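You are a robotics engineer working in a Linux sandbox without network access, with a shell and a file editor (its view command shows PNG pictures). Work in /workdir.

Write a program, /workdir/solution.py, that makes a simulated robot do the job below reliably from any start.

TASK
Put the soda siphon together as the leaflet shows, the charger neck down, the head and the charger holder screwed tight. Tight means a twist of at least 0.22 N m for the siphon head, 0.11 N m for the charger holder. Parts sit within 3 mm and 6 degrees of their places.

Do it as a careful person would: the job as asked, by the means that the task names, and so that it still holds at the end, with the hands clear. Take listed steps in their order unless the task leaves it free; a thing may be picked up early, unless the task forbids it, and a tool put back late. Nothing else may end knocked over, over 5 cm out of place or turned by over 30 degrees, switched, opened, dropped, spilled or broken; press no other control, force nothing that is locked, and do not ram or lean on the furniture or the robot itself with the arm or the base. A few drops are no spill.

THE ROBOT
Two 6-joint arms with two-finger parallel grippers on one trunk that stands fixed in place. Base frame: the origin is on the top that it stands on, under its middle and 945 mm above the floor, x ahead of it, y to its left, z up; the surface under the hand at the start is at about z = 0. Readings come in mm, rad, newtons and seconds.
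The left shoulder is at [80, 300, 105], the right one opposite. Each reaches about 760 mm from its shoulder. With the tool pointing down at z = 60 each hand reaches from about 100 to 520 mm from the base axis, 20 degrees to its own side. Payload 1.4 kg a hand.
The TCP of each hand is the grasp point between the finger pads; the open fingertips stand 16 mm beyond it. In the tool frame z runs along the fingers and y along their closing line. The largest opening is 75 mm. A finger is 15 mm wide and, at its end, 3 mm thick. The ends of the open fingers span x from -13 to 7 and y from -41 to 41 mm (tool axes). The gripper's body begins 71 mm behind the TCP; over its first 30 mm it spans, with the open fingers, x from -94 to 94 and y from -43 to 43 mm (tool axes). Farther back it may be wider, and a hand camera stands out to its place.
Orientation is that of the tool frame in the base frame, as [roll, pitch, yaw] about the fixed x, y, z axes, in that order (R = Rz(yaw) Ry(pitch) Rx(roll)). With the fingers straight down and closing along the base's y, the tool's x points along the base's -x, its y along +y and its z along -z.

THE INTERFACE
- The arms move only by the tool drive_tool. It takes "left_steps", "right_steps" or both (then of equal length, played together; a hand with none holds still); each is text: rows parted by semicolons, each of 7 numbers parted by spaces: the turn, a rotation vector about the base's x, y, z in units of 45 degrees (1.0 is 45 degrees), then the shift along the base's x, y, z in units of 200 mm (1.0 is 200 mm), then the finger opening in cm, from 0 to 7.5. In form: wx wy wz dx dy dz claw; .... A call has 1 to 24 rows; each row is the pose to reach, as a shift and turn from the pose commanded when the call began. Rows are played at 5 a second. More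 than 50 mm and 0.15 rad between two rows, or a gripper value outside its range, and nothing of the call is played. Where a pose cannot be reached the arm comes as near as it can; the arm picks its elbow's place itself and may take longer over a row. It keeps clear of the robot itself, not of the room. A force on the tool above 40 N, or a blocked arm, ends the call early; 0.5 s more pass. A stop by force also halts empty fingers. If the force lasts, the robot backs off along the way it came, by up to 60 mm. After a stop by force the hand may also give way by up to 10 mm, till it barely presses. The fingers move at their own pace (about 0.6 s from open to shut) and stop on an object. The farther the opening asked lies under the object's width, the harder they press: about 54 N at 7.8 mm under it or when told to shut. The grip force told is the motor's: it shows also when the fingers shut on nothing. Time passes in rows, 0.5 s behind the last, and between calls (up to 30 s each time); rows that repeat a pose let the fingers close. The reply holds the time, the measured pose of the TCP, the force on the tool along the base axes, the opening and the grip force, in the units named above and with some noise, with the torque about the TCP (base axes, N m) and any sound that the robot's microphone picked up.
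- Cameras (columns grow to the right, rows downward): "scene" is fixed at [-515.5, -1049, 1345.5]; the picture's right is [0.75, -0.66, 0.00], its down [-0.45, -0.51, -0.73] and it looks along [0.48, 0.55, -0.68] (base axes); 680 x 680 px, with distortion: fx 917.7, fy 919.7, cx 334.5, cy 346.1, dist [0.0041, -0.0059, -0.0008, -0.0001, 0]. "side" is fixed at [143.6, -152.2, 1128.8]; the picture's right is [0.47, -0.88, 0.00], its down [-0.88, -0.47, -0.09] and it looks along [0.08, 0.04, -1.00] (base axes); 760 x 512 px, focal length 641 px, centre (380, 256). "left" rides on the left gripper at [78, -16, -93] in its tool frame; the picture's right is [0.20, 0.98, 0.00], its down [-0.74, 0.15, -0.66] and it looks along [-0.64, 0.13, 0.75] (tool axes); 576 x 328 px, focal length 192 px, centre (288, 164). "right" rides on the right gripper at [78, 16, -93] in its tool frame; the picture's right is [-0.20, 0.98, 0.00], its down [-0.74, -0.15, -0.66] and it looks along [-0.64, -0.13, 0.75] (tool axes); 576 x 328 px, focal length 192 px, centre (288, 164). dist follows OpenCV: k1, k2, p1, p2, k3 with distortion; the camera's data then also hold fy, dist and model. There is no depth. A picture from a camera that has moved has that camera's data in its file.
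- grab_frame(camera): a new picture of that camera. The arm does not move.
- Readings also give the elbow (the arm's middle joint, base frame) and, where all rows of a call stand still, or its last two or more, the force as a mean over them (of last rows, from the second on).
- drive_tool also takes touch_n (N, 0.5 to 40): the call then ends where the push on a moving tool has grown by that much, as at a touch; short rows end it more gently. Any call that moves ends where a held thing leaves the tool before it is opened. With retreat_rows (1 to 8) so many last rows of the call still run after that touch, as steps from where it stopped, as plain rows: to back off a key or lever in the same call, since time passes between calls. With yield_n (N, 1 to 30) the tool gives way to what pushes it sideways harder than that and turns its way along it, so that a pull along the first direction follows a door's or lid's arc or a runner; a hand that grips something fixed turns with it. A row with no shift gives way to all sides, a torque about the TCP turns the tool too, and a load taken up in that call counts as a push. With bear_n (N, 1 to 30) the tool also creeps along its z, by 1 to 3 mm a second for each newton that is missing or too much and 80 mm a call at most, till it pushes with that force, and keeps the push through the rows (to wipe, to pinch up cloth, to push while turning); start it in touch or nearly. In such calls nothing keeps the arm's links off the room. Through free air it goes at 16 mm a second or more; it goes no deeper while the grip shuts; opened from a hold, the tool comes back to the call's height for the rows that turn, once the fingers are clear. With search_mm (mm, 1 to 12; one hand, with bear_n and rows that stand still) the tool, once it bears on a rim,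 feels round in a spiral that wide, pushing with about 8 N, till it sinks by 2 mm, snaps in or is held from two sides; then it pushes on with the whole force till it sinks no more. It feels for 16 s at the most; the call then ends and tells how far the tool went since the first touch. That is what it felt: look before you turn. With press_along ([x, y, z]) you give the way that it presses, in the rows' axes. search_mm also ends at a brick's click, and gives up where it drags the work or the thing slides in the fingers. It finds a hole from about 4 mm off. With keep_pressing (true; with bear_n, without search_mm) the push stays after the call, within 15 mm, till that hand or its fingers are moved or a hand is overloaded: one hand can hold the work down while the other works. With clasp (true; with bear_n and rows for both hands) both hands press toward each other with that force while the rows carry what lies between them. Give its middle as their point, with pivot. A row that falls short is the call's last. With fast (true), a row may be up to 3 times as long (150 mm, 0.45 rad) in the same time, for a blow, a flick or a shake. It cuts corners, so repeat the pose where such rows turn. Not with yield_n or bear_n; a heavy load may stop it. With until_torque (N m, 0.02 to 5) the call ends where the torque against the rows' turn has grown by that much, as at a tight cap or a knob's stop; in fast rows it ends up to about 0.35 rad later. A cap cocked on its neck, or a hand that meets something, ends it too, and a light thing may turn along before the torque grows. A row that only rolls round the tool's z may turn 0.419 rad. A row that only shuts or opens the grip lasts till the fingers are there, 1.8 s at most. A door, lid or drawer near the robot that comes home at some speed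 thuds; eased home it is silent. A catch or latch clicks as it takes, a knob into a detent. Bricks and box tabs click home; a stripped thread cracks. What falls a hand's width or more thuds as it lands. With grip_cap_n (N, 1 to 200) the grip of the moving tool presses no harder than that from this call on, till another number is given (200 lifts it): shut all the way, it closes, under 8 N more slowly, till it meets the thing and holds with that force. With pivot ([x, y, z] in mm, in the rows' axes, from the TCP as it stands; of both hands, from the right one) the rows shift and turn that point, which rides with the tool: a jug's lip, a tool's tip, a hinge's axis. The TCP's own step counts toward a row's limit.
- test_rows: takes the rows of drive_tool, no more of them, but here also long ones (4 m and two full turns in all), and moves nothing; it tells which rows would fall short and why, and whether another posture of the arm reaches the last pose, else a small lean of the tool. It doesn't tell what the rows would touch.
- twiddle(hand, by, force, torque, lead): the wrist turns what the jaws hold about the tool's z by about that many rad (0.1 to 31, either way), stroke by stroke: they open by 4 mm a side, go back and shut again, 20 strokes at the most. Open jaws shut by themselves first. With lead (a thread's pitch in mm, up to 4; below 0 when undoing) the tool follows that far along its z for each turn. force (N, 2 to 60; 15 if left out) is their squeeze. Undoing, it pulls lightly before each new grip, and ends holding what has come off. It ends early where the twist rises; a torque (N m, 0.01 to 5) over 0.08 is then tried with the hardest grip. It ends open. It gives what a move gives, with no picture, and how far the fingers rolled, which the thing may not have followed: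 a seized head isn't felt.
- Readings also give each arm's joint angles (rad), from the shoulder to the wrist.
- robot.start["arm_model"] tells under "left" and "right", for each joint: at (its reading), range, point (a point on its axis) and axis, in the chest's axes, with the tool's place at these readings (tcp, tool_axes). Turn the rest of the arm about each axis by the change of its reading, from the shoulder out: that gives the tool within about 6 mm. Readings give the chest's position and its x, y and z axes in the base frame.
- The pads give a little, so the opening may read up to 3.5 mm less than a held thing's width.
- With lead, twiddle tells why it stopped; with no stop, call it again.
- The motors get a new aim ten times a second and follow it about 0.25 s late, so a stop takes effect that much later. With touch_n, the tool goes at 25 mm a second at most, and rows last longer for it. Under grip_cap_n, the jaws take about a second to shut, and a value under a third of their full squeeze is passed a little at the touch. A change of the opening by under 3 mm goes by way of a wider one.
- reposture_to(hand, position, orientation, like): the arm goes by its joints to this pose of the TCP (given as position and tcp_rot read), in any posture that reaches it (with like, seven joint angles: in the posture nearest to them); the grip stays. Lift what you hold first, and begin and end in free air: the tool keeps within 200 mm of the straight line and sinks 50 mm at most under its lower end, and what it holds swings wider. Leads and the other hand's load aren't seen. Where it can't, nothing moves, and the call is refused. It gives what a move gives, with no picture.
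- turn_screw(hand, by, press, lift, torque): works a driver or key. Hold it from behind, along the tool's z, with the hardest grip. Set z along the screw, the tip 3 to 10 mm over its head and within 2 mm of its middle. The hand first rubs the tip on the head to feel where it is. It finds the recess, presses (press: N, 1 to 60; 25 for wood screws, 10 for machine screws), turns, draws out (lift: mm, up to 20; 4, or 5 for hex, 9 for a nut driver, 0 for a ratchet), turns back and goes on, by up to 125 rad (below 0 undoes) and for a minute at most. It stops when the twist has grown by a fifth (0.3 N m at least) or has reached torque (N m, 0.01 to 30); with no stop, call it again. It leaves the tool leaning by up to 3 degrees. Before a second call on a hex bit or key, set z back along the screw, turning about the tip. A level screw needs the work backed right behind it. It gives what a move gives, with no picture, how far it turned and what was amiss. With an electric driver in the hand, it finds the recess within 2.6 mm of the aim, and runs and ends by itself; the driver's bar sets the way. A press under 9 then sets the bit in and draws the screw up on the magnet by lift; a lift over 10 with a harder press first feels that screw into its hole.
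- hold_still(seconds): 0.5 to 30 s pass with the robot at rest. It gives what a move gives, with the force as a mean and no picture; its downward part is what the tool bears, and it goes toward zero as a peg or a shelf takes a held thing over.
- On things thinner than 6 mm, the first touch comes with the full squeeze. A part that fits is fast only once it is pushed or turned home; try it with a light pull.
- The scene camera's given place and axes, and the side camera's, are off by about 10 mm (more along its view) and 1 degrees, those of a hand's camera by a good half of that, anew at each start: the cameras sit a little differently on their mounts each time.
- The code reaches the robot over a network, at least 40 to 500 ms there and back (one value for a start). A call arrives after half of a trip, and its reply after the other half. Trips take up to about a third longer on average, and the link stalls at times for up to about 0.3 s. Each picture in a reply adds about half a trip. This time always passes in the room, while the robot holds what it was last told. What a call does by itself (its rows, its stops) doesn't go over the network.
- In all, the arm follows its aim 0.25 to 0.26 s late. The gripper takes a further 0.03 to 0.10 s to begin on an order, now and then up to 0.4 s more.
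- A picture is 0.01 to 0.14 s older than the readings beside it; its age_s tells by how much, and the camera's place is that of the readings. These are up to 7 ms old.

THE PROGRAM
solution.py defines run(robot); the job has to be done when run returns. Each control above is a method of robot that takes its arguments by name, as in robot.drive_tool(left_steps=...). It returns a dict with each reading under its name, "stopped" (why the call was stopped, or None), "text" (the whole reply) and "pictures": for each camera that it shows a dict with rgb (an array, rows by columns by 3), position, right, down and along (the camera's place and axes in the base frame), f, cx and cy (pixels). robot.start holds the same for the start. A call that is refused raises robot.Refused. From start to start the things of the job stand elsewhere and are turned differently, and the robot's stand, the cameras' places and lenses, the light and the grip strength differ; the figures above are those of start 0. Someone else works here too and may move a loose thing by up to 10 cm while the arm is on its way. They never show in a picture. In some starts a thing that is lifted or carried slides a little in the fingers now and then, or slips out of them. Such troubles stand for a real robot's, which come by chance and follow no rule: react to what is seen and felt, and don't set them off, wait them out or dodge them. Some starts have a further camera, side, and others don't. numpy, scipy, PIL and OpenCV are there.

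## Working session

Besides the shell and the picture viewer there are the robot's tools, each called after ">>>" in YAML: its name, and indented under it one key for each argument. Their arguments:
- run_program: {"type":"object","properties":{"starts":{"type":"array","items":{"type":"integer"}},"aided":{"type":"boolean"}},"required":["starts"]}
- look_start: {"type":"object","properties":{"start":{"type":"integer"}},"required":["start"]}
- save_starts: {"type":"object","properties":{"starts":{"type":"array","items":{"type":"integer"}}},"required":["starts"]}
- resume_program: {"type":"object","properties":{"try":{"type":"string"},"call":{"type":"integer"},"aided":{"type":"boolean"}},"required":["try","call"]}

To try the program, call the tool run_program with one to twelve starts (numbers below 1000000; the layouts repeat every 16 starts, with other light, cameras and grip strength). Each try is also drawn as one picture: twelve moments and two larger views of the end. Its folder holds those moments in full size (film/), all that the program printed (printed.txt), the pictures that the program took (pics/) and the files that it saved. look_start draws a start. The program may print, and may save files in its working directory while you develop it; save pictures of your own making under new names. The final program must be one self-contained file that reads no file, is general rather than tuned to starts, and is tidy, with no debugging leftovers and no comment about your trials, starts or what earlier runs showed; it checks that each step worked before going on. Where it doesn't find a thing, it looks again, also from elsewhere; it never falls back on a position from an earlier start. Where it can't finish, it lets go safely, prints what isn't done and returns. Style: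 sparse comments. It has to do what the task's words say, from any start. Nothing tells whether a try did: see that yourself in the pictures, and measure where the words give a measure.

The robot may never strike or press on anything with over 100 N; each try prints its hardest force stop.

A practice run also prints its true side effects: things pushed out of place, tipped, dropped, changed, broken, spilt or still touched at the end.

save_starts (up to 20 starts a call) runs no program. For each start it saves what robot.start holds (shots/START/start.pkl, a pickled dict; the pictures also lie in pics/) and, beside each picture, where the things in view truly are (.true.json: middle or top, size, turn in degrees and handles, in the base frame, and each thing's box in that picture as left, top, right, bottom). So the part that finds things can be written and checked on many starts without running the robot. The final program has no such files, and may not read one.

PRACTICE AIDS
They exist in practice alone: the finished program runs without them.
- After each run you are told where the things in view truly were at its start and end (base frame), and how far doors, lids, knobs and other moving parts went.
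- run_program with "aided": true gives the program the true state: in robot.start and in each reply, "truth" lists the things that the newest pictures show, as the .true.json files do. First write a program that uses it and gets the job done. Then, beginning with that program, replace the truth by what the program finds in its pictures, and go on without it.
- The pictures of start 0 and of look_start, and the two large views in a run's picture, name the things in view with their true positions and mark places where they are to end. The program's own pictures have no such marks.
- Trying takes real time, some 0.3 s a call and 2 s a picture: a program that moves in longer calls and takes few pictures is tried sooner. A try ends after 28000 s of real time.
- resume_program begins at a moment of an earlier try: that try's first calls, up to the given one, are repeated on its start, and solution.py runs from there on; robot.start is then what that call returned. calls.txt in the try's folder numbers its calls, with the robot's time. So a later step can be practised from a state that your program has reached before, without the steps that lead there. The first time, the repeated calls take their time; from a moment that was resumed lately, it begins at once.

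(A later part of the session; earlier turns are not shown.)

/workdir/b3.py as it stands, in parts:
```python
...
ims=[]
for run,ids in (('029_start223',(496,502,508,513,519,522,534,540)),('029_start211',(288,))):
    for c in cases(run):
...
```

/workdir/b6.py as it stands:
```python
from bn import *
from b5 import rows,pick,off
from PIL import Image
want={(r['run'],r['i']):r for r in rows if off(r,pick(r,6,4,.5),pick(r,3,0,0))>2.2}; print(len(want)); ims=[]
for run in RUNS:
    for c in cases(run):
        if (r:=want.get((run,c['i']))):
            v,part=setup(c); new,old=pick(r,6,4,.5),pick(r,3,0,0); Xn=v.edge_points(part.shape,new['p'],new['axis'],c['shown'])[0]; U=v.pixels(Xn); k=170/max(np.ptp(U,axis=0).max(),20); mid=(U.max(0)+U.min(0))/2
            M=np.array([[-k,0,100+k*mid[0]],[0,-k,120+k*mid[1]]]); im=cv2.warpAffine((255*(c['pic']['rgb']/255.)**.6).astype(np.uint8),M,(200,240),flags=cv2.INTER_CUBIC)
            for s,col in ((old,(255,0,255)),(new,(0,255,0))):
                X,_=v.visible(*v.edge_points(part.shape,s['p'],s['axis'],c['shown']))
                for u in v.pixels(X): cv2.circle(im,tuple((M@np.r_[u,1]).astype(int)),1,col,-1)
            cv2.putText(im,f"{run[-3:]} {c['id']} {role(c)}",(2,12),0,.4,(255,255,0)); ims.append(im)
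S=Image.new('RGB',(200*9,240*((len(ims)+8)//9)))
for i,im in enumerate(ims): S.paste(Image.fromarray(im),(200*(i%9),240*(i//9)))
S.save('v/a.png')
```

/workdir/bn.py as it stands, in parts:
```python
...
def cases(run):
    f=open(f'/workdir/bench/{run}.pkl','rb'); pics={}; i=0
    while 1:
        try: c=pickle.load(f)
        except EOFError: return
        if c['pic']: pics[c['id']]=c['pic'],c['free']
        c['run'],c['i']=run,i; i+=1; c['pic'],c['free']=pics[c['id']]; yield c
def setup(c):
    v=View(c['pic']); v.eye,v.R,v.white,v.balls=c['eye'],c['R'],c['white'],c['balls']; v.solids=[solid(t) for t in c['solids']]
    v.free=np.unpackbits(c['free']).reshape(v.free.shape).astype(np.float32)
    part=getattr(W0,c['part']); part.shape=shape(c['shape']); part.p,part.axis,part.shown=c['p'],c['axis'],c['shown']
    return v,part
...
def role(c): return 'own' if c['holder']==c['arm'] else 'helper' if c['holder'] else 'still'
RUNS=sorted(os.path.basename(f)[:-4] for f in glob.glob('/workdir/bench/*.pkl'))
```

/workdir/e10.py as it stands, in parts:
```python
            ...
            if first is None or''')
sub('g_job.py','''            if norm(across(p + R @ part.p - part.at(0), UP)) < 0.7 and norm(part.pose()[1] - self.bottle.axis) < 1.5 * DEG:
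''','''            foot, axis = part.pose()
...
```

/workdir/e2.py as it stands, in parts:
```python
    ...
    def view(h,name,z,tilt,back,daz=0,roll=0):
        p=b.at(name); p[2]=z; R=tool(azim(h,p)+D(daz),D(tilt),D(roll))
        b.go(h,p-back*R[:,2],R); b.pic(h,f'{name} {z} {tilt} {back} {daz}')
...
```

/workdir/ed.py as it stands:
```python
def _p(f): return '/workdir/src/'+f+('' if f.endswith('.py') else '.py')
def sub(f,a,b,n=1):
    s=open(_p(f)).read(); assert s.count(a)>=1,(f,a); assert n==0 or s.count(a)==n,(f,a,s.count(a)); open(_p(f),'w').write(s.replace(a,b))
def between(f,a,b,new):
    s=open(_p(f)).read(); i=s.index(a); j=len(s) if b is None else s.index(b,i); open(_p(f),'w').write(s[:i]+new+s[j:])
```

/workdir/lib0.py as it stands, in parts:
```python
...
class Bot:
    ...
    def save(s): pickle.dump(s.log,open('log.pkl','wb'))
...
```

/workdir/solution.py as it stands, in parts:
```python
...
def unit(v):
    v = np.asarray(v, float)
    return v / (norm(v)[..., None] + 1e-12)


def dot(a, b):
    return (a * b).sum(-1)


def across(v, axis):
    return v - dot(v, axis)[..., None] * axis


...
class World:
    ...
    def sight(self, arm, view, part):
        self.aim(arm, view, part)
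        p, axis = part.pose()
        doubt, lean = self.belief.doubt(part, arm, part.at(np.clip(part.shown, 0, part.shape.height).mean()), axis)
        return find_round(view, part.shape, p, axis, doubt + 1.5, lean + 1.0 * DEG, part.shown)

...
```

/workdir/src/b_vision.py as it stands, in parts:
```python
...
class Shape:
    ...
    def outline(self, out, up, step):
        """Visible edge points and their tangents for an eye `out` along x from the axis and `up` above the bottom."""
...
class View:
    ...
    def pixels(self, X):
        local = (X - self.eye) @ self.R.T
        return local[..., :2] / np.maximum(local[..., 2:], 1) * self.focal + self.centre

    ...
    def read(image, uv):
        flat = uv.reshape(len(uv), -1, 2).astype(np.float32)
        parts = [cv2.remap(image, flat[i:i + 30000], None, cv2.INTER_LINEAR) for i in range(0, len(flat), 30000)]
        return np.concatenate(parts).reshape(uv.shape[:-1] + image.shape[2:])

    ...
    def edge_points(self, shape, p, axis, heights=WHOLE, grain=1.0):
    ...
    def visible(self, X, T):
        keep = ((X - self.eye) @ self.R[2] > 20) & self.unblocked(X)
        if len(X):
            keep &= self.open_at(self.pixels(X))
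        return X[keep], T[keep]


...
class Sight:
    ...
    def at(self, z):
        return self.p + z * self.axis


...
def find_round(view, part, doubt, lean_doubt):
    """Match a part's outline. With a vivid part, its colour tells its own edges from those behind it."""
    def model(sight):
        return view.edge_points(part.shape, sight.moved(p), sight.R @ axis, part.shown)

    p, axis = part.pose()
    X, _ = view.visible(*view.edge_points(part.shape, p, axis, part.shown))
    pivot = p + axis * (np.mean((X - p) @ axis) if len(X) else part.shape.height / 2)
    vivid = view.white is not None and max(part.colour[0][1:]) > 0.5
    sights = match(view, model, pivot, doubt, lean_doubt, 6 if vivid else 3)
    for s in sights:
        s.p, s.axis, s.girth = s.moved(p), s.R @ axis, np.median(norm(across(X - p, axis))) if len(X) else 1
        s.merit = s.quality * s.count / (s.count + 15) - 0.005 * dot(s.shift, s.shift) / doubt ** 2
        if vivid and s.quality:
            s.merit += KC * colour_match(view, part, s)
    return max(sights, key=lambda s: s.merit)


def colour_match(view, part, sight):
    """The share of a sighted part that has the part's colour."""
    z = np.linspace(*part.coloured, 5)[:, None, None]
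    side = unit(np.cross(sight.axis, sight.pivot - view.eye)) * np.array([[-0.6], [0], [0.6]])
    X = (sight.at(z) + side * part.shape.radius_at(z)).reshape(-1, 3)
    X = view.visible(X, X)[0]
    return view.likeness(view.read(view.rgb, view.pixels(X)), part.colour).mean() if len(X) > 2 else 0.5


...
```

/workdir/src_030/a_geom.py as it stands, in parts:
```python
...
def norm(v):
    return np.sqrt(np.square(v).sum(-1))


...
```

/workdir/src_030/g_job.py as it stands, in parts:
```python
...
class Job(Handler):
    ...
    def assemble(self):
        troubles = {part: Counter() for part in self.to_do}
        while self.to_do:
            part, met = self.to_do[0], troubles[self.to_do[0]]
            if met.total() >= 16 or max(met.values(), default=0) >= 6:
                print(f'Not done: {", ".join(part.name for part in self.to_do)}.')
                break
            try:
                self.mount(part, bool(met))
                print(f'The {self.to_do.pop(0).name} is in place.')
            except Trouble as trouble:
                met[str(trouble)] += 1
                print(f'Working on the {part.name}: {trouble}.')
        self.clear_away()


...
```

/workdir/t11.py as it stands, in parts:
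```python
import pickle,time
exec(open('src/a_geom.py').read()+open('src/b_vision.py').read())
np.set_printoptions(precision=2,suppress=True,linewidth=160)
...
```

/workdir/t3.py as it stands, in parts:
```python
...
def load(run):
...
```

View /workdir/v/a.png

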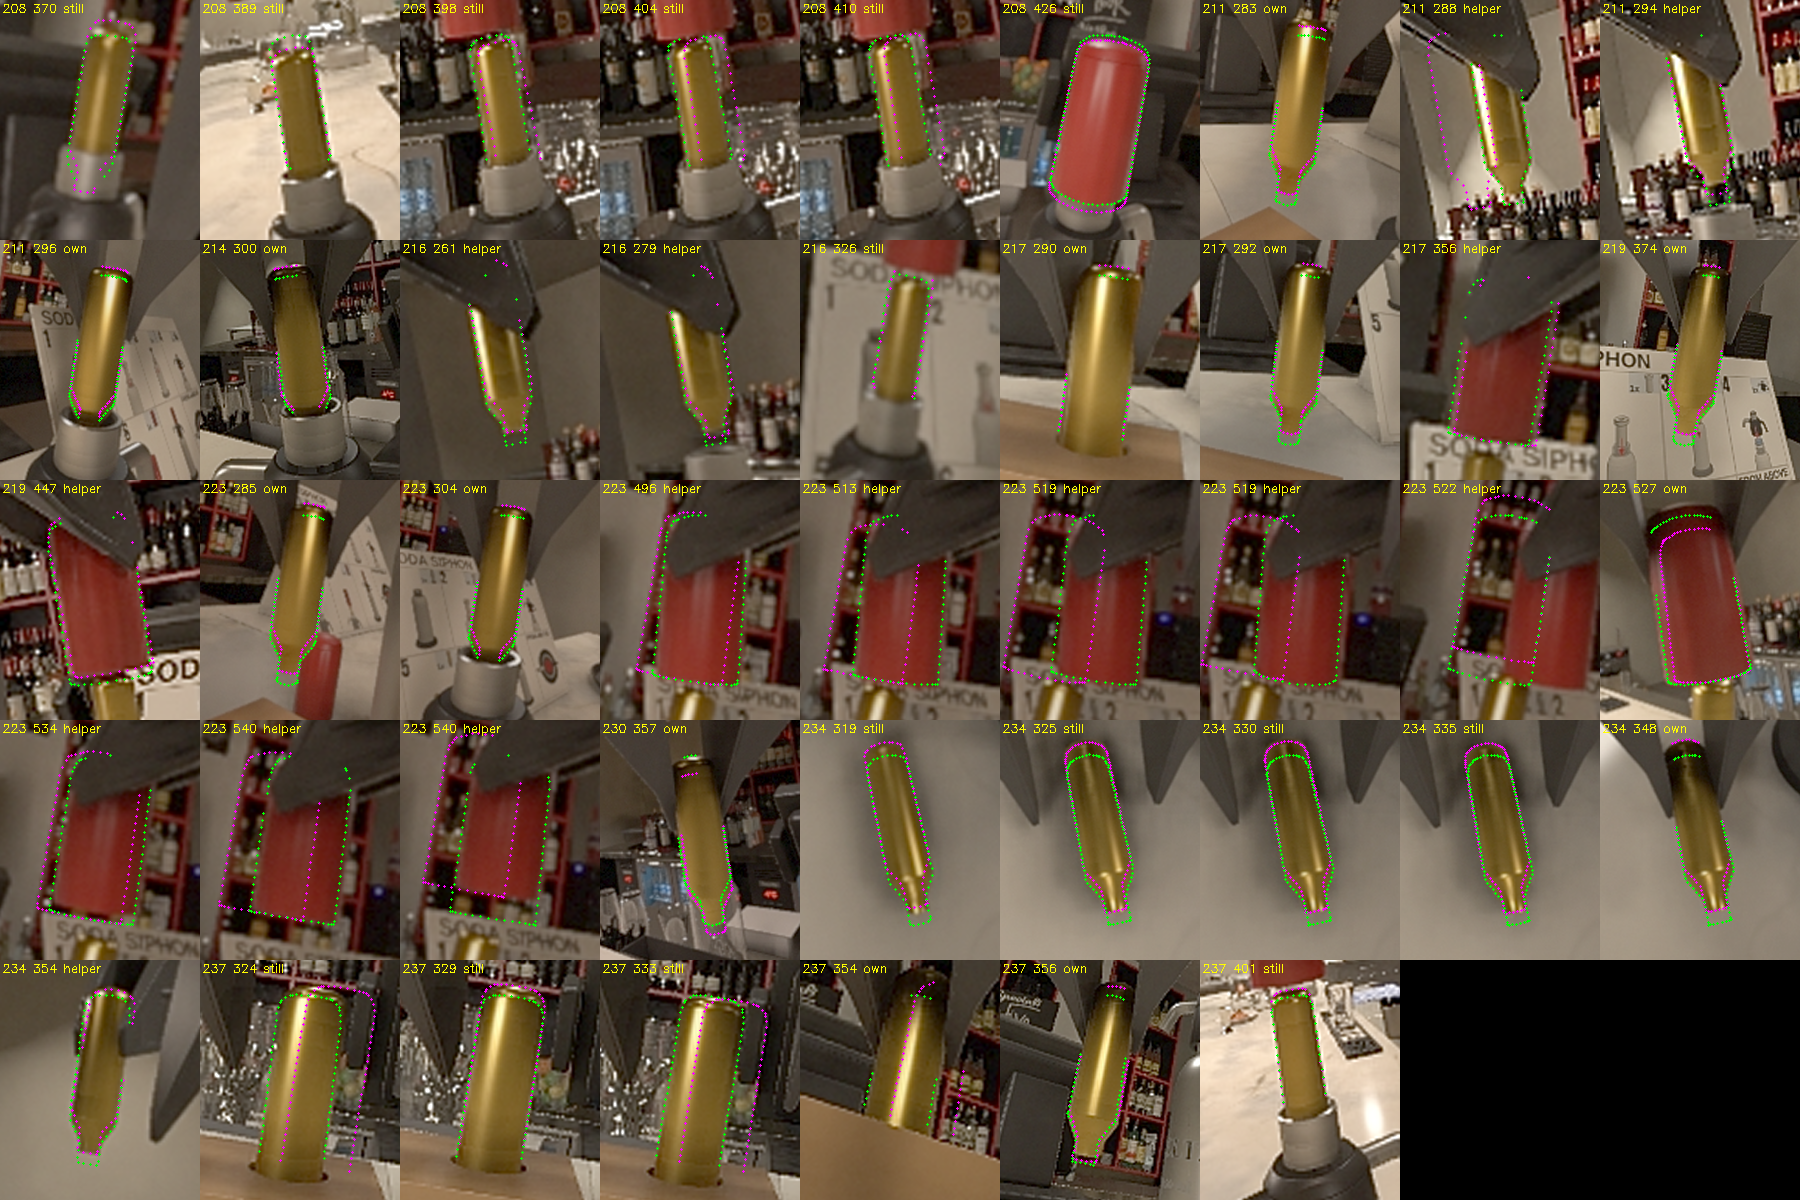

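```bash
cd /workdir; cat > b5.py <<'E'
import pickle,numpy as np
rows=sum((pickle.load(open(f'b4_{i}.pkl','rb')) for i in (0,1)),[])
def pick(r,n,j,k,db=0):
    C=r['cands'][:n]; top=max(c['cm'][j]*(c['q']>0.38) for c in C)
    if k: C=[c for c in C if c['cm'][j]>=top*k][:3]
    return max(C,key=lambda c:c['m'])
def off(r,a,b):
    d=a['p']+30*a['axis']-b['p']-30*b['axis']; ray=a['p']+30*a['axis']-r['eye']; ray/=np.linalg.norm(ray); return np.linalg.norm(d-d@ray*ray)
if __name__=='__main__':
  for n,j,k in [(3,0,0)]+[(6,j,k) for j in (0,1,4,5) for k in (.7,.8,.85,.9)]:
    out=f'n{n} j{j} k{k}: '
    for part in ('holder','charger'):
        R=[r for r in rows if r['part']==part]; P=[pick(r,n,j,k) for r in R]; e=np.array([p['e'] for p in P if p['e'] is not None and p['q']>.38 and p['n']>=20])
        out+=f" {part} ok {sum(p['q']>.44 and p['n']>=20 for p in P)}/{len(P)} mean {e.mean():.2f} >5: {(e>5).sum()} >10: {(e>10).sum()} changed {sum(off(r,p,pick(r,3,0,0))>1.5 for r,p in zip(R,P))} |"
    print(out)
E
python3 b5.py; sed -i 's/pick(r,6,4,.5)/pick(r,6,4,.8)/g; s/>2.2}/>1.5}/' b6.py; OMP_NUM_THREADS=1 python3 b6.py
```

```text
n3 j0 k0:  holder ok 408/411 mean 2.62 >5: 16 >10: 6 changed 0 | charger ok 313/314 mean 2.74 >5: 21 >10: 2 changed 0 |
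n6 j0 k0.7:  holder ok 408/411 mean 2.52 >5: 14 >10: 4 changed 5 | charger ok 313/314 mean 2.67 >5: 18 >10: 1 changed 8 |
n6 j0 k0.8:  holder ok 408/411 mean 2.43 >5: 12 >10: 1 changed 6 | charger ok 313/314 mean 2.68 >5: 17 >10: 2 changed 15 |
n6 j0 k0.85:  holder ok 408/411 mean 2.44 >5: 12 >10: 1 changed 8 | charger ok 312/314 mean 2.71 >5: 19 >10: 3 changed 17 |
n6 j0 k0.9:  holder ok 408/411 mean 2.46 >5: 13 >10: 1 changed 14 | charger ok 310/314 mean 2.75 >5: 21 >10: 3 changed 20 |
n6 j1 k0.7:  holder ok 408/411 mean 2.52 >5: 14 >10: 4 changed 5 | charger ok 313/314 mean 2.64 >5: 17 >10: 1 changed 9 |
n6 j1 k0.8:  holder ok 408/411 mean 2.43 >5: 12 >10: 1 changed 6 | charger ok 313/314 mean 2.72 >5: 19 >10: 3 changed 15 |
n6 j1 k0.85:  holder ok 408/411 mean 2.43 >5: 12 >10: 1 changed 6 | charger ok 312/314 mean 2.70 >5: 18 >10: 3 changed 17 |
n6 j1 k0.9:  holder ok 408/411 mean 2.44 >5: 12 >10: 1 changed 9 | charger ok 311/314 mean 2.72 >5: 19 >10: 3 changed 18 |
n6 j4 k0.7:  holder ok 408/411 mean 2.43 >5: 12 >10: 1 changed 6 | charger ok 312/314 mean 2.66 >5: 18 >10: 1 changed 7 |
n6 j4 k0.8:  holder ok 408/411 mean 2.43 >5: 12 >10: 1 changed 6 | charger ok 312/314 mean 2.65 >5: 18 >10: 1 changed 10 |
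n6 j4 k0.85:  holder ok 408/411 mean 2.43 >5: 12 >10: 1 changed 8 | charger ok 312/314 mean 2.69 >5: 19 >10: 2 changed 11 |
n6 j4 k0.9:  holder ok 408/411 mean 2.42 >5: 10 >10: 1 changed 11 | charger ok 311/314 mean 2.83 >5: 24 >10: 2 changed 19 |
n6 j5 k0.7:  holder ok 408/411 mean 2.46 >5: 13 >10: 2 changed 5 | charger ok 312/314 mean 2.66 >5: 18 >10: 1 changed 7 |
n6 j5 k0.8:  holder ok 408/411 mean 2.43 >5: 12 >10: 1 changed 6 | charger ok 312/314 mean 2.65 >5: 18 >10: 1 changed 10 |
n6 j5 k0.85:  holder ok 408/411 mean 2.43 >5: 12 >10: 1 changed 6 | charger ok 312/314 mean 2.69 >5: 18 >10: 2 changed 14 |
n6 j5 k0.9:  holder ok 408/411 mean 2.42 >5: 11 >10: 1 changed 8 | charger ok 311/314 mean 2.76 >5: 22 >10: 2 changed 17 |
16
```

View /workdir/v/a.png

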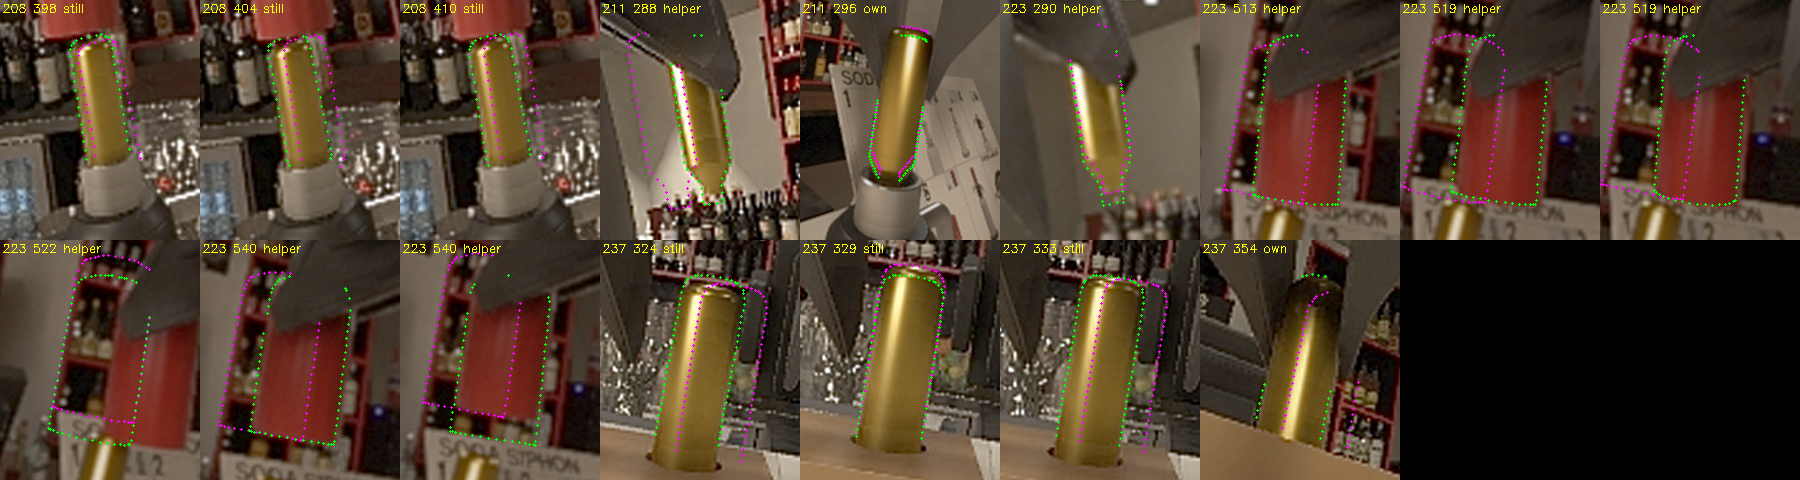

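```bash
cd /workdir; python3 - <<'E'
exec(open('ed.py').read())
f='b_vision.py'
sub(f,'''    """Match a part's outline. With a vivid part, its colour tells its own edges from those behind it."""''','''    """Match a part's outline. A vivid part's colour rules out matches that take its highlight for an edge."""''')
sub(f,'''        s.merit = s.quality * s.count / (s.count + 15) - 0.005 * dot(s.shift, s.shift) / doubt ** 2
        if vivid and s.quality:
            s.merit += KC * colour_match(view, part, s)
    return max(sights, key=lambda s: s.merit)
''','''    if vivid:
        shares = [s.quality > 0.38 and colour_match(view, part, s, 0.5, np.linspace(-0.8, 0.8, 7)) for s in sights]
        sights = [s for s, share in zip(sights, shares) if share >= 0.8 * max(shares)][:3]
    return max(sights, key=lambda s: s.quality * s.count / (s.count + 15) - 0.005 * dot(s.shift, s.shift) / doubt ** 2)
''')
sub(f,'''def colour_match(view, part, sight):
    """The share of a sighted part that has the part's colour."""
    z = np.linspace(*part.coloured, 5)[:, None, None]
    side = unit(np.cross(sight.axis, sight.pivot - view.eye)) * np.array([[-0.6], [0], [0.6]])
''','''def colour_match(view, part, sight, lower=1.0, sides=(-0.6, 0, 0.6)):
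    """The share of a sighted part that has the part's colour, in the `lower` fraction of its coloured band."""
    z = np.interp(np.linspace(0, lower, 5), (0, 1), part.coloured)[:, None, None]
    side = np.outer(sides, unit(np.cross(sight.axis, sight.pivot - view.eye)))
''')
sub('g_job.py','met.total() >= 16 or max(met.values(), default=0) >= 6','met.total() >= 20 or max(met.values(), default=0) >= 8')
E
cat > b7.py <<'E'
from bn import *
n=ch=0
for run in RUNS[int(sys.argv[1])::2]:
    for c in cases(run):
        if c['part'] in ('holder','charger') or c['i']%8==0:
            v,part=setup(c); s=find_round(v,part,c['doubt'],c['lean']); n+=1
            d=norm(across(s.at(30)-c['res'][0]-30*c['res'][1],unit(s.at(30)-v.eye)))
            if d>1.5: ch+=1; print(run[-3:],c['id'],c['part'],role(c),'%.1f q%.2f->%.2f'%(d,c['res'][2],s.quality),end='; ')
print('\n',n,ch)
E
export OMP_NUM_THREADS=1; (python3 b7.py 0 >/tmp/o0 & python3 b7.py 1 >/tmp/o1; wait); cat /tmp/o0 /tmp/o1; awk 'length>120{print FILENAME": "FNR}' src/*.py; ./mk.sh; cp solution.py sol031.py
```

```text
208 398 charger still 4.5 q0.70->0.67; 208 404 charger still 5.9 q0.68->0.63; 208 410 charger still 6.0 q0.65->0.66; 230 25 charger still 6.7 q0.65->0.59; 
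 566 4
211 8 charger still 32.5 q0.36->0.53; 211 288 charger helper 13.8 q0.68->0.60; 211 296 charger own 3.5 q0.63->0.73; 214 15 charger still 5.6 q0.78->0.62; 223 290 charger helper 4.5 q0.69->0.60; 223 513 holder helper 11.9 q0.72->0.67; 223 519 holder helper 18.4 q0.58->0.63; 223 519 holder helper 19.5 q0.61->0.71; 223 522 holder helper 8.3 q0.64->0.67; 223 540 holder helper 11.9 q0.80->0.63; 223 540 holder helper 14.8 q0.81->0.68; 237 324 charger still 7.1 q0.74->0.64; 237 329 charger still 3.4 q0.66->0.70; 237 333 charger still 6.6 q0.78->0.66; 237 354 charger own 8.0 q0.75->0.88; 
 667 15
```

```bash
cd /workdir; cat > b8.py <<'E'
from bn import *
from PIL import Image
ims=[]
for run,i in (('029_start230',25),('029_start211',8),('029_start214',15)):
    for c in cases(run):
        if c['id']==i and c['part']=='charger':
            v,part=setup(c); s=find_round(v,part,c['doubt'],c['lean']); mid=v.pixels(s.at(40)); k=7
            M=np.array([[k,0,200-k*mid[0]],[0,k,200-k*mid[1]]]); im=cv2.warpAffine((255*(c['pic']['rgb']/255.)**.6).astype(np.uint8),M,(400,400),flags=cv2.INTER_CUBIC)
            for (p,a),col in ((c['res'][:2],(255,0,255)),((s.p,s.axis),(0,255,0))):
                X,_=v.visible(*v.edge_points(part.shape,p,a,c['shown']))
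                for u in v.pixels(X): cv2.circle(im,tuple((M@np.r_[u,1]).astype(int)),1,col,-1)
            ims.append(im); print(run,c['res'][3],s.count)
Image.fromarray(np.hstack(ims)).save('v/a.png')
E
OMP_NUM_THREADS=1 python3 b8.py
```

```text
029_start230 29 29
029_start211 20 37
029_start214 19 18
```

View /workdir/v/a.png

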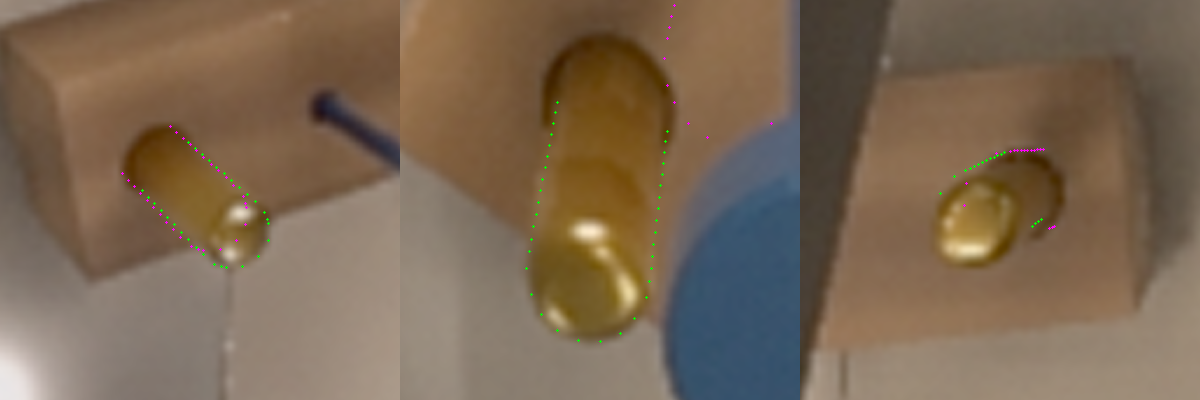

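>>> run_program:
  starts: [248,241,246,223,219,208,211,193,199,204,205,192]
  aided: true

```text
start 248: the program ran to its end; ended at 755 s after 542 calls; force stops 0; side effects: none; picture: runs/031_start248/film.png
truly, at the start (base frame, mm): siphon bottle middle [284.0, -38.0, 90.0], turned -19.0 degrees; measuring sleeve middle [236.0, 350.0, 30.0], turned 17.0 degrees; riser tube middle [222.0, 219.0, 91.0], turned -63.0 degrees; gas charger middle [255.0, 181.0, 68.0], turned -52.0 degrees; siphon head middle [255.0, -250.0, 32.0], turned -77.0 degrees; charger holder middle [349.0, -160.0, 33.0], turned 104.0 degrees; leaflet middle [543.0, -256.0, 133.0], turned -89.0 degrees; parts block middle [224.0, 220.0, 26.0], turned -52.0 degrees; round tray middle [270.0, -700.0, 12.0], turned -90.0 degrees
truly, at the end (base frame, mm): siphon bottle middle [288.0, -33.0, 90.0], turned -30.0 degrees; measuring sleeve middle [287.0, -33.0, 159.0], turned -90.0 degrees; riser tube middle [287.0, -33.0, 114.0], turned -109.0 degrees; gas charger middle [288.0, -33.0, 249.0], turned -98.0 degrees; siphon head middle [285.0, -31.0, 203.0], turned -33.0 degrees; charger holder middle [288.0, -33.0, 257.0], turned 95.0 degrees; parts block middle [224.0, 220.0, 26.0], turned -52.0 degrees; leaflet middle [543.0, -256.0, 133.0], turned -89.0 degrees
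The measuring sleeve is in place.
The riser tube is in place.
The siphon head is in place.
The charger is in place.
The charger holder is in place.

start 241: the program ran to its end; ended at 968 s after 678 calls; force stops 0; side effects: none; picture: runs/031_start241/film.png
truly, at the start (base frame, mm): siphon bottle middle [6.0, 130.0, 90.0], turned -87.0 degrees; measuring sleeve middle [309.0, -39.0, 30.0], turned -86.0 degrees; riser tube middle [203.0, 228.0, 91.0], turned -63.0 degrees; gas charger middle [226.0, 184.0, 68.0], turned -63.0 degrees; siphon head middle [133.0, 32.0, 32.0], turned 121.0 degrees; charger holder middle [271.0, -132.0, 33.0], turned 146.0 degrees; leaflet middle [444.0, -222.0, 133.0], turned -89.0 degrees; parts block middle [203.0, 228.0, 26.0], turned -63.0 degrees; napkin caddy middle [625.0, 415.0, -59.0], turned -90.0 degrees; round tray middle [170.0, -650.0, 12.0], turned -90.0 degrees; glass jar middle [763.0, 393.0, 10.0], turned -70.0 degrees
truly, at the end (base frame, mm): siphon bottle middle [348.0, 105.0, 90.0], turned -162.0 degrees; measuring sleeve middle [348.0, 106.0, 159.0], turned -102.0 degrees; riser tube middle [348.0, 106.0, 114.0], turned -89.0 degrees; gas charger middle [348.0, 105.0, 249.0], turned -84.0 degrees; siphon head middle [350.0, 103.0, 203.0], turned 132.0 degrees; charger holder middle [348.0, 105.0, 257.0], turned 173.0 degrees; leaflet middle [444.0, -222.0, 133.0], turned -89.0 degrees; parts block middle [203.0, 228.0, 26.0], turned -63.0 degrees
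The measuring sleeve is in place.
The riser tube is in place.
The siphon head is in place.
The charger is in place.
Working on the charger holder: stopped in row 3 (left hand): the arm was blocked (hand on something outside); the commanded pose is now the measured one.
Working on the charger holder: the charger holder is not where it was.
The charger holder is in place.

start 246: the program ran to its end; ended at 690 s after 358 calls; force stops 0; side effects: none; picture: runs/031_start246/film.png
truly, at the start (base frame, mm): siphon bottle middle [302.0, -42.0, 90.0], turned -67.0 degrees; measuring sleeve middle [180.0, -35.0, 30.0], turned 97.0 degrees; riser tube middle [171.0, 149.0, 91.0], turned -80.0 degrees; gas charger middle [179.0, 100.0, 68.0], turned -80.0 degrees; siphon head middle [127.0, -171.0, 32.0], turned -93.0 degrees; charger holder middle [266.0, -225.0, 33.0], turned 151.0 degrees; leaflet middle [479.0, -286.0, 133.0], turned -87.0 degrees; parts block middle [171.0, 149.0, 26.0], turned -80.0 degrees; napkin caddy middle [675.0, 365.0, -59.0], turned -90.0 degrees; short straw middle [674.0, 526.0, -51.0], turned -82.0 degrees; short straw middle [663.0, 541.0, -51.0], turned -62.0 degrees; bar spoon middle [803.0, 352.0, -9.0], turned 59.0 degrees; bar spoon middle [800.0, 345.0, -10.0], turned 89.0 degrees; round tray middle [220.0, -700.0, 12.0], turned -90.0 degrees; bar spoon middle [810.0, 353.0, -8.0], turned 42.0 degrees; glass jar middle [813.0, 343.0, 10.0], turned -70.0 degrees
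truly, at the end (base frame, mm): siphon bottle middle [302.0, -42.0, 90.0], turned -67.0 degrees; measuring sleeve middle [301.0, -42.0, 160.0], turned 91.0 degrees; riser tube middle [301.0, -42.0, 114.0], turned -110.0 degrees; gas charger middle [179.0, 100.0, 68.0], turned -80.0 degrees; siphon head middle [123.0, -285.0, 22.0], turned 75.0 degrees; charger holder middle [266.0, -225.0, 33.0], turned 151.0 degrees; leaflet middle [479.0, -286.0, 133.0], turned -87.0 degrees; parts block middle [171.0, 149.0, 26.0], turned -80.0 degrees
The measuring sleeve is in place.
The riser tube is in place.
Working on the siphon head: the siphon head slipped out of the left hand.
Working on the siphon head: neither hand can take the siphon head to its place.
Working on the siphon head: neither hand can take the siphon head to its place.
Working on the siphon head: neither hand can take the siphon head to its place.
Working on the siphon head: neither hand can take the siphon head to its place.
Working on the siphon head: the siphon head is not where it was.
Working on the siphon head: neither hand can take the siphon head to its place.
Working on the siphon head: neither hand can take the siphon head to its place.
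Working on the siphon head: neither hand can take the siphon head to its place.
Working on the siphon head: the siphon head is not where it was.
Working on the siphon head: neither hand can take the siphon head to its place.
Not done: siphon head, charger, charger holder.

start 223: the program ran to its end; ended at 861 s after 554 calls; force stops 0; side effects: none; picture: runs/031_start223/film.png
truly, at the start (base frame, mm): siphon bottle middle [222.0, 10.0, 90.0], turned -1.0 degrees; measuring sleeve middle [460.0, 42.0, 30.0], turned -35.0 degrees; riser tube middle [246.0, 167.0, 91.0], turned -88.0 degrees; gas charger middle [248.0, 117.0, 68.0], turned -88.0 degrees; siphon head middle [183.0, -190.0, 32.0], turned -41.0 degrees; charger holder middle [309.0, -3.0, 33.0], turned 121.0 degrees; leaflet middle [517.0, -338.0, 133.0], turned -89.0 degrees; parts block middle [246.0, 167.0, 26.0], turned -88.0 degrees; napkin caddy middle [725.0, 315.0, -59.0], turned -90.0 degrees; short straw middle [706.0, 475.0, -52.0], turned -75.0 degrees; short straw middle [713.0, 491.0, -51.0], turned -62.0 degrees; short straw middle [724.0, 476.0, -51.0], turned -82.0 degrees; short straw middle [710.0, 500.0, -51.0], turned -52.0 degrees; short straw middle [732.0, 476.0, -50.0], turned -51.0 degrees; short straw middle [726.0, 519.0, -53.0], turned -68.0 degrees
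truly, at the end (base frame, mm): siphon bottle middle [224.0, 12.0, 90.0], turned -6.0 degrees; measuring sleeve middle [224.0, 12.0, 159.0], turned -35.0 degrees; riser tube middle [225.0, 12.0, 114.0], turned -129.0 degrees; gas charger middle [224.0, 12.0, 249.0], turned -93.0 degrees; siphon head middle [222.0, 15.0, 203.0], turned -48.0 degrees; charger holder middle [224.0, 12.0, 257.0], turned 158.0 degrees; leaflet middle [517.0, -338.0, 133.0], turned -89.0 degrees; parts block middle [246.0, 167.0, 26.0], turned -88.0 degrees
Working on the measuring sleeve: the measuring sleeve slipped out of the left hand.
The measuring sleeve is in place.
The riser tube is in place.
The siphon head is in place.
The charger is in place.
Working on the charger holder: the charger holder is not where it was.
The charger holder is in place.

start 219: the program ran to its end; ended at 782 s after 545 calls; force stops 0; side effects: none; picture: runs/031_start219/film.png
truly, at the start (base frame, mm): siphon bottle middle [279.0, 202.0, 90.0], turned 16.0 degrees; measuring sleeve middle [336.0, 440.0, 30.0], turned 167.0 degrees; riser tube middle [442.0, 248.0, 91.0], turned -69.0 degrees; gas charger middle [460.0, 201.0, 68.0], turned -69.0 degrees; siphon head middle [164.0, -176.0, 32.0], turned 47.0 degrees; charger holder middle [280.0, 112.0, 33.0], turned 158.0 degrees; parts block middle [443.0, 248.0, 26.0], turned -69.0 degrees; leaflet middle [553.0, -101.0, 133.0], turned -89.0 degrees; round tray middle [270.0, -550.0, 12.0], turned -90.0 degrees
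truly, at the end (base frame, mm): siphon bottle middle [329.0, 11.0, 90.0], turned -1.0 degrees; measuring sleeve middle [330.0, 11.0, 159.0], turned 97.0 degrees; riser tube middle [330.0, 11.0, 114.0], turned -103.0 degrees; gas charger middle [329.0, 11.0, 249.0], turned -98.0 degrees; siphon head middle [331.0, 8.0, 203.0], turned 125.0 degrees; charger holder middle [329.0, 11.0, 257.0], turned 122.0 degrees; parts block middle [442.0, 248.0, 26.0], turned -69.0 degrees; round tray middle [270.0, -550.0, 12.0], turned -90.0 degrees; leaflet middle [553.0, -101.0, 133.0], turned -89.0 degrees
The measuring sleeve is in place.
The riser tube is in place.
Working on the siphon head: the siphon head slipped out of the left hand.
The siphon head is in place.
The charger is in place.
The charger holder is in place.

start 208: the program ran to its end; ended at 716 s after 484 calls; force stops 0; side effects: none; picture: runs/031_start208/film.png
truly, at the start (base frame, mm): siphon bottle middle [287.0, -187.0, 90.0], turned 32.0 degrees; measuring sleeve middle [199.0, 26.0, 31.0], turned -115.0 degrees; riser tube middle [249.0, 29.0, 91.0], turned -118.0 degrees; gas charger middle [226.0, -15.0, 68.0], turned -118.0 degrees; siphon head middle [394.0, 27.0, 32.0], turned 107.0 degrees; charger holder middle [141.0, -56.0, 33.0], turned 86.0 degrees; leaflet middle [558.0, -302.0, 133.0], turned -91.0 degrees; parts block middle [249.0, 29.0, 26.0], turned -118.0 degrees; napkin caddy middle [725.0, 315.0, -59.0], turned -90.0 degrees; short straw middle [706.0, 475.0, -52.0], turned -75.0 degrees; short straw middle [708.0, 483.0, -53.0], turned -73.0 degrees; short straw middle [713.0, 491.0, -51.0], turned -62.0 degrees; short straw middle [724.0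, 476.0, -51.0], turned -82.0 degrees; short straw middle [710.0, 500.0, -51.0], turned -52.0 degrees
truly, at the end (base frame, mm): siphon bottle middle [353.0, -67.0, 90.0], turned 22.0 degrees; measuring sleeve middle [353.0, -67.0, 159.0], turned -132.0 degrees; riser tube middle [354.0, -67.0, 114.0], turned -167.0 degrees; gas charger middle [353.0, -67.0, 249.0], turned -149.0 degrees; siphon head middle [352.0, -70.0, 203.0], turned 82.0 degrees; charger holder middle [353.0, -67.0, 257.0], turned -6.0 degrees; leaflet middle [558.0, -302.0, 133.0], turned -91.0 degrees; parts block middle [249.0, 29.0, 26.0], turned -118.0 degrees
The measuring sleeve is in place.
The riser tube is in place.
The siphon head is in place.
The charger is in place.
The charger holder is in place.

start 211: the program ran to its end; ended at 739 s after 514 calls; force stops 0; side effects: none; picture: runs/031_start211/film.png
truly, at the start (base frame, mm): siphon bottle middle [293.0, -20.0, 90.0], turned -53.0 degrees; measuring sleeve middle [106.0, -37.0, 30.0], turned -32.0 degrees; riser tube middle [259.0, 168.0, 91.0], turned -70.0 degrees; gas charger middle [276.0, 121.0, 68.0], turned -70.0 degrees; siphon head middle [256.0, -189.0, 32.0], turned 67.0 degrees; charger holder middle [256.0, -316.0, 33.0], turned 59.0 degrees; leaflet middle [479.0, -330.0, 133.0], turned -84.0 degrees; parts block middle [259.0, 168.0, 26.0], turned -70.0 degrees; napkin caddy middle [675.0, 315.0, -59.0], turned -90.0 degrees; glass jar middle [813.0, 293.0, 10.0], turned -70.0 degrees
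truly, at the end (base frame, mm): siphon bottle middle [295.0, -20.0, 90.0], turned -53.0 degrees; measuring sleeve middle [294.0, -20.0, 159.0], turned -113.0 degrees; riser tube middle [294.0, -20.0, 114.0], turned -92.0 degrees; gas charger middle [295.0, -20.0, 249.0], turned -85.0 degrees; siphon head middle [294.0, -23.0, 203.0], turned 88.0 degrees; charger holder middle [295.0, -20.0, 257.0], turned 155.0 degrees; leaflet middle [479.0, -330.0, 133.0], turned -84.0 degrees; parts block middle [259.0, 168.0, 26.0], turned -70.0 degrees
The measuring sleeve is in place.
The riser tube is in place.
The siphon head is in place.
The charger is in place.
The charger holder is in place.

start 193: the program ran to its end; ended at 802 s after 522 calls; force stops 0; side effects: none; picture: runs/031_start193/film.png
truly, at the start (base frame, mm): siphon bottle middle [6.0, 130.0, 90.0], turned -87.0 degrees; measuring sleeve middle [309.0, -39.0, 30.0], turned -86.0 degrees; riser tube middle [203.0, 228.0, 91.0], turned -63.0 degrees; gas charger middle [226.0, 184.0, 68.0], turned -63.0 degrees; siphon head middle [133.0, 32.0, 32.0], turned 121.0 degrees; charger holder middle [271.0, -132.0, 33.0], turned 146.0 degrees; leaflet middle [444.0, -222.0, 133.0], turned -89.0 degrees; parts block middle [203.0, 228.0, 26.0], turned -63.0 degrees; napkin caddy middle [625.0, 415.0, -59.0], turned -90.0 degrees; round tray middle [170.0, -650.0, 12.0], turned -90.0 degrees; glass jar middle [763.0, 393.0, 10.0], turned -70.0 degrees
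truly, at the end (base frame, mm): siphon bottle middle [346.0, 113.0, 90.0], turned -171.0 degrees; measuring sleeve middle [346.0, 113.0, 159.0], turned -114.0 degrees; riser tube middle [346.0, 113.0, 114.0], turned -97.0 degrees; gas charger middle [346.0, 113.0, 249.0], turned -89.0 degrees; siphon head middle [348.0, 110.0, 203.0], turned 127.0 degrees; charger holder middle [346.0, 113.0, 257.0], turned 172.0 degrees; leaflet middle [444.0, -222.0, 133.0], turned -89.0 degrees; parts block middle [203.0, 228.0, 26.0], turned -63.0 degrees
The measuring sleeve is in place.
The riser tube is in place.
The siphon head is in place.
The charger is in place.
The charger holder is in place.

start 199: the program ran to its end; ended at 888 s after 510 calls; force stops 0; side effects: none; picture: runs/031_start199/film.png
truly, at the start (base frame, mm): siphon bottle middle [359.0, -106.0, 90.0], turned 162.0 degrees; measuring sleeve middle [308.0, 19.0, 30.0], turned 73.0 degrees; riser tube middle [399.0, 188.0, 91.0], turned -66.0 degrees; gas charger middle [419.0, 142.0, 68.0], turned -66.0 degrees; siphon head middle [378.0, -259.0, 32.0], turned 95.0 degrees; charger holder middle [309.0, -218.0, 33.0], turned 124.0 degrees; parts block middle [399.0, 188.0, 26.0], turned -66.0 degrees; leaflet middle [553.0, -214.0, 133.0], turned -88.0 degrees; napkin caddy middle [725.0, 365.0, -59.0], turned -90.0 degrees; round tray middle [270.0, -700.0, 12.0], turned -90.0 degrees
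truly, at the end (base frame, mm): siphon bottle middle [357.0, -107.0, 90.0], turned 161.0 degrees; measuring sleeve middle [357.0, -107.0, 159.0], turned 56.0 degrees; gas charger middle [357.0, -107.0, 249.0], turned -83.0 degrees; siphon head middle [359.0, -110.0, 203.0], turned 112.0 degrees; charger holder middle [357.0, -107.0, 257.0], turned 177.0 degrees; parts block middle [399.0, 188.0, 26.0], turned -66.0 degrees; leaflet middle [553.0, -214.0, 133.0], turned -88.0 degrees
The measuring sleeve is in place.
The riser tube is in place.
The siphon head is in place.
The charger is in place.
The charger holder is in place.

start 204: the program ran to its end; ended at 684 s after 476 calls; force stops 0; side effects: none; picture: runs/031_start204/film.png
truly, at the start (base frame, mm): siphon bottle middle [329.0, 188.0, 90.0], turned 175.0 degrees; measuring sleeve middle [197.0, 359.0, 30.0], turned -82.0 degrees; riser tube middle [355.0, 365.0, 91.0], turned -93.0 degrees; gas charger middle [353.0, 315.0, 68.0], turned -93.0 degrees; siphon head middle [148.0, -113.0, 32.0], turned 35.0 degrees; charger holder middle [199.0, 103.0, 33.0], turned -47.0 degrees; parts block middle [355.0, 365.0, 26.0], turned -93.0 degrees; leaflet middle [531.0, -137.0, 133.0], turned -94.0 degrees; round tray middle [270.0, -550.0, 12.0], turned -90.0 degrees; napkin caddy middle [725.0, 515.0, -59.0], turned -90.0 degrees
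truly, at the end (base frame, mm): siphon bottle middle [334.0, 192.0, 90.0], turned 164.0 degrees; measuring sleeve middle [335.0, 192.0, 159.0], turned -170.0 degrees; riser tube middle [335.0, 192.0, 114.0], turned -142.0 degrees; gas charger middle [334.0, 192.0, 249.0], turned -108.0 degrees; siphon head middle [333.0, 189.0, 203.0], turned 64.0 degrees; charger holder middle [334.0, 192.0, 257.0], turned -55.0 degrees; parts block middle [355.0, 365.0, 26.0], turned -93.0 degrees; round tray middle [270.0, -550.0, 12.0], turned -90.0 degrees; leaflet middle [531.0, -137.0, 133.0], turned -94.0 degrees
The measuring sleeve is in place.
The riser tube is in place.
The siphon head is in place.
The charger is in place.
The charger holder is in place.

start 205: the program ran to its end; ended at 755 s after 471 calls; force stops 0; side effects: none; picture: runs/031_start205/film.png
truly, at the start (base frame, mm): siphon bottle middle [139.0, 177.0, 90.0], turned -149.0 degrees; measuring sleeve middle [279.0, 100.0, 30.0], turned 178.0 degrees; riser tube middle [316.0, 295.0, 91.0], turned -86.0 degrees; gas charger middle [318.0, 243.0, 68.0], turned -85.0 degrees; siphon head middle [234.0, -90.0, 32.0], turned -166.0 degrees; charger holder middle [194.0, 47.0, 33.0], turned 46.0 degrees; parts block middle [314.0, 293.0, 26.0], turned -85.0 degrees; leaflet middle [460.0, -186.0, 133.0], turned -82.0 degrees; napkin caddy middle [675.0, 415.0, -59.0], turned -90.0 degrees; round tray middle [220.0, -650.0, 12.0], turned -90.0 degrees; glass jar middle [813.0, 393.0, 10.0], turned -70.0 degrees
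truly, at the end (base frame, mm): siphon bottle middle [365.0, 122.0, 90.0], turned -172.0 degrees; riser tube middle [366.0, 123.0, 114.0], turned -110.0 degrees; gas charger middle [365.0, 122.0, 249.0], turned -114.0 degrees; siphon head middle [368.0, 123.0, 203.0], turned -159.0 degrees; charger holder middle [365.0, 122.0, 257.0], turned 45.0 degrees; parts block middle [314.0, 293.0, 26.0], turned -85.0 degrees; leaflet middle [460.0, -186.0, 133.0], turned -82.0 degrees; round tray middle [220.0, -650.0, 12.0], turned -90.0 degrees
The measuring sleeve is in place.
The riser tube is in place.
The siphon head is in place.
The charger is in place.
The charger holder is in place.

start 192: the program ran to its end; ended at 738 s after 510 calls; force stops 0; side effects: none; picture: runs/031_start192/film.png
truly, at the start (base frame, mm): siphon bottle middle [287.0, -187.0, 90.0], turned 32.0 degrees; measuring sleeve middle [199.0, 26.0, 31.0], turned -115.0 degrees; riser tube middle [249.0, 29.0, 91.0], turned -118.0 degrees; gas charger middle [226.0, -15.0, 68.0], turned -118.0 degrees; siphon head middle [394.0, 27.0, 32.0], turned 107.0 degrees; charger holder middle [141.0, -56.0, 33.0], turned 86.0 degrees; leaflet middle [558.0, -302.0, 133.0], turned -91.0 degrees; parts block middle [249.0, 29.0, 26.0], turned -118.0 degrees; napkin caddy middle [725.0, 315.0, -59.0], turned -90.0 degrees; short straw middle [706.0, 475.0, -52.0], turned -75.0 degrees
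truly, at the end (base frame, mm): siphon bottle middle [411.0, 155.0, 90.0], turned 77.0 degrees; measuring sleeve middle [411.0, 155.0, 159.0], turned -103.0 degrees; riser tube middle [412.0, 154.0, 114.0], turned -90.0 degrees; gas charger middle [411.0, 155.0, 249.0], turned -78.0 degrees; siphon head middle [412.0, 152.0, 203.0], turned 109.0 degrees; charger holder middle [411.0, 155.0, 257.0], turned 140.0 degrees; leaflet middle [558.0, -302.0, 133.0], turned -91.0 degrees; parts block middle [249.0, 29.0, 26.0], turned -118.0 degrees
The measuring sleeve is in place.
The riser tube is in place.
The siphon head is in place.
The charger is in place.
Working on the charger holder: the charger holder is not where it was.
The charger holder is in place.
```

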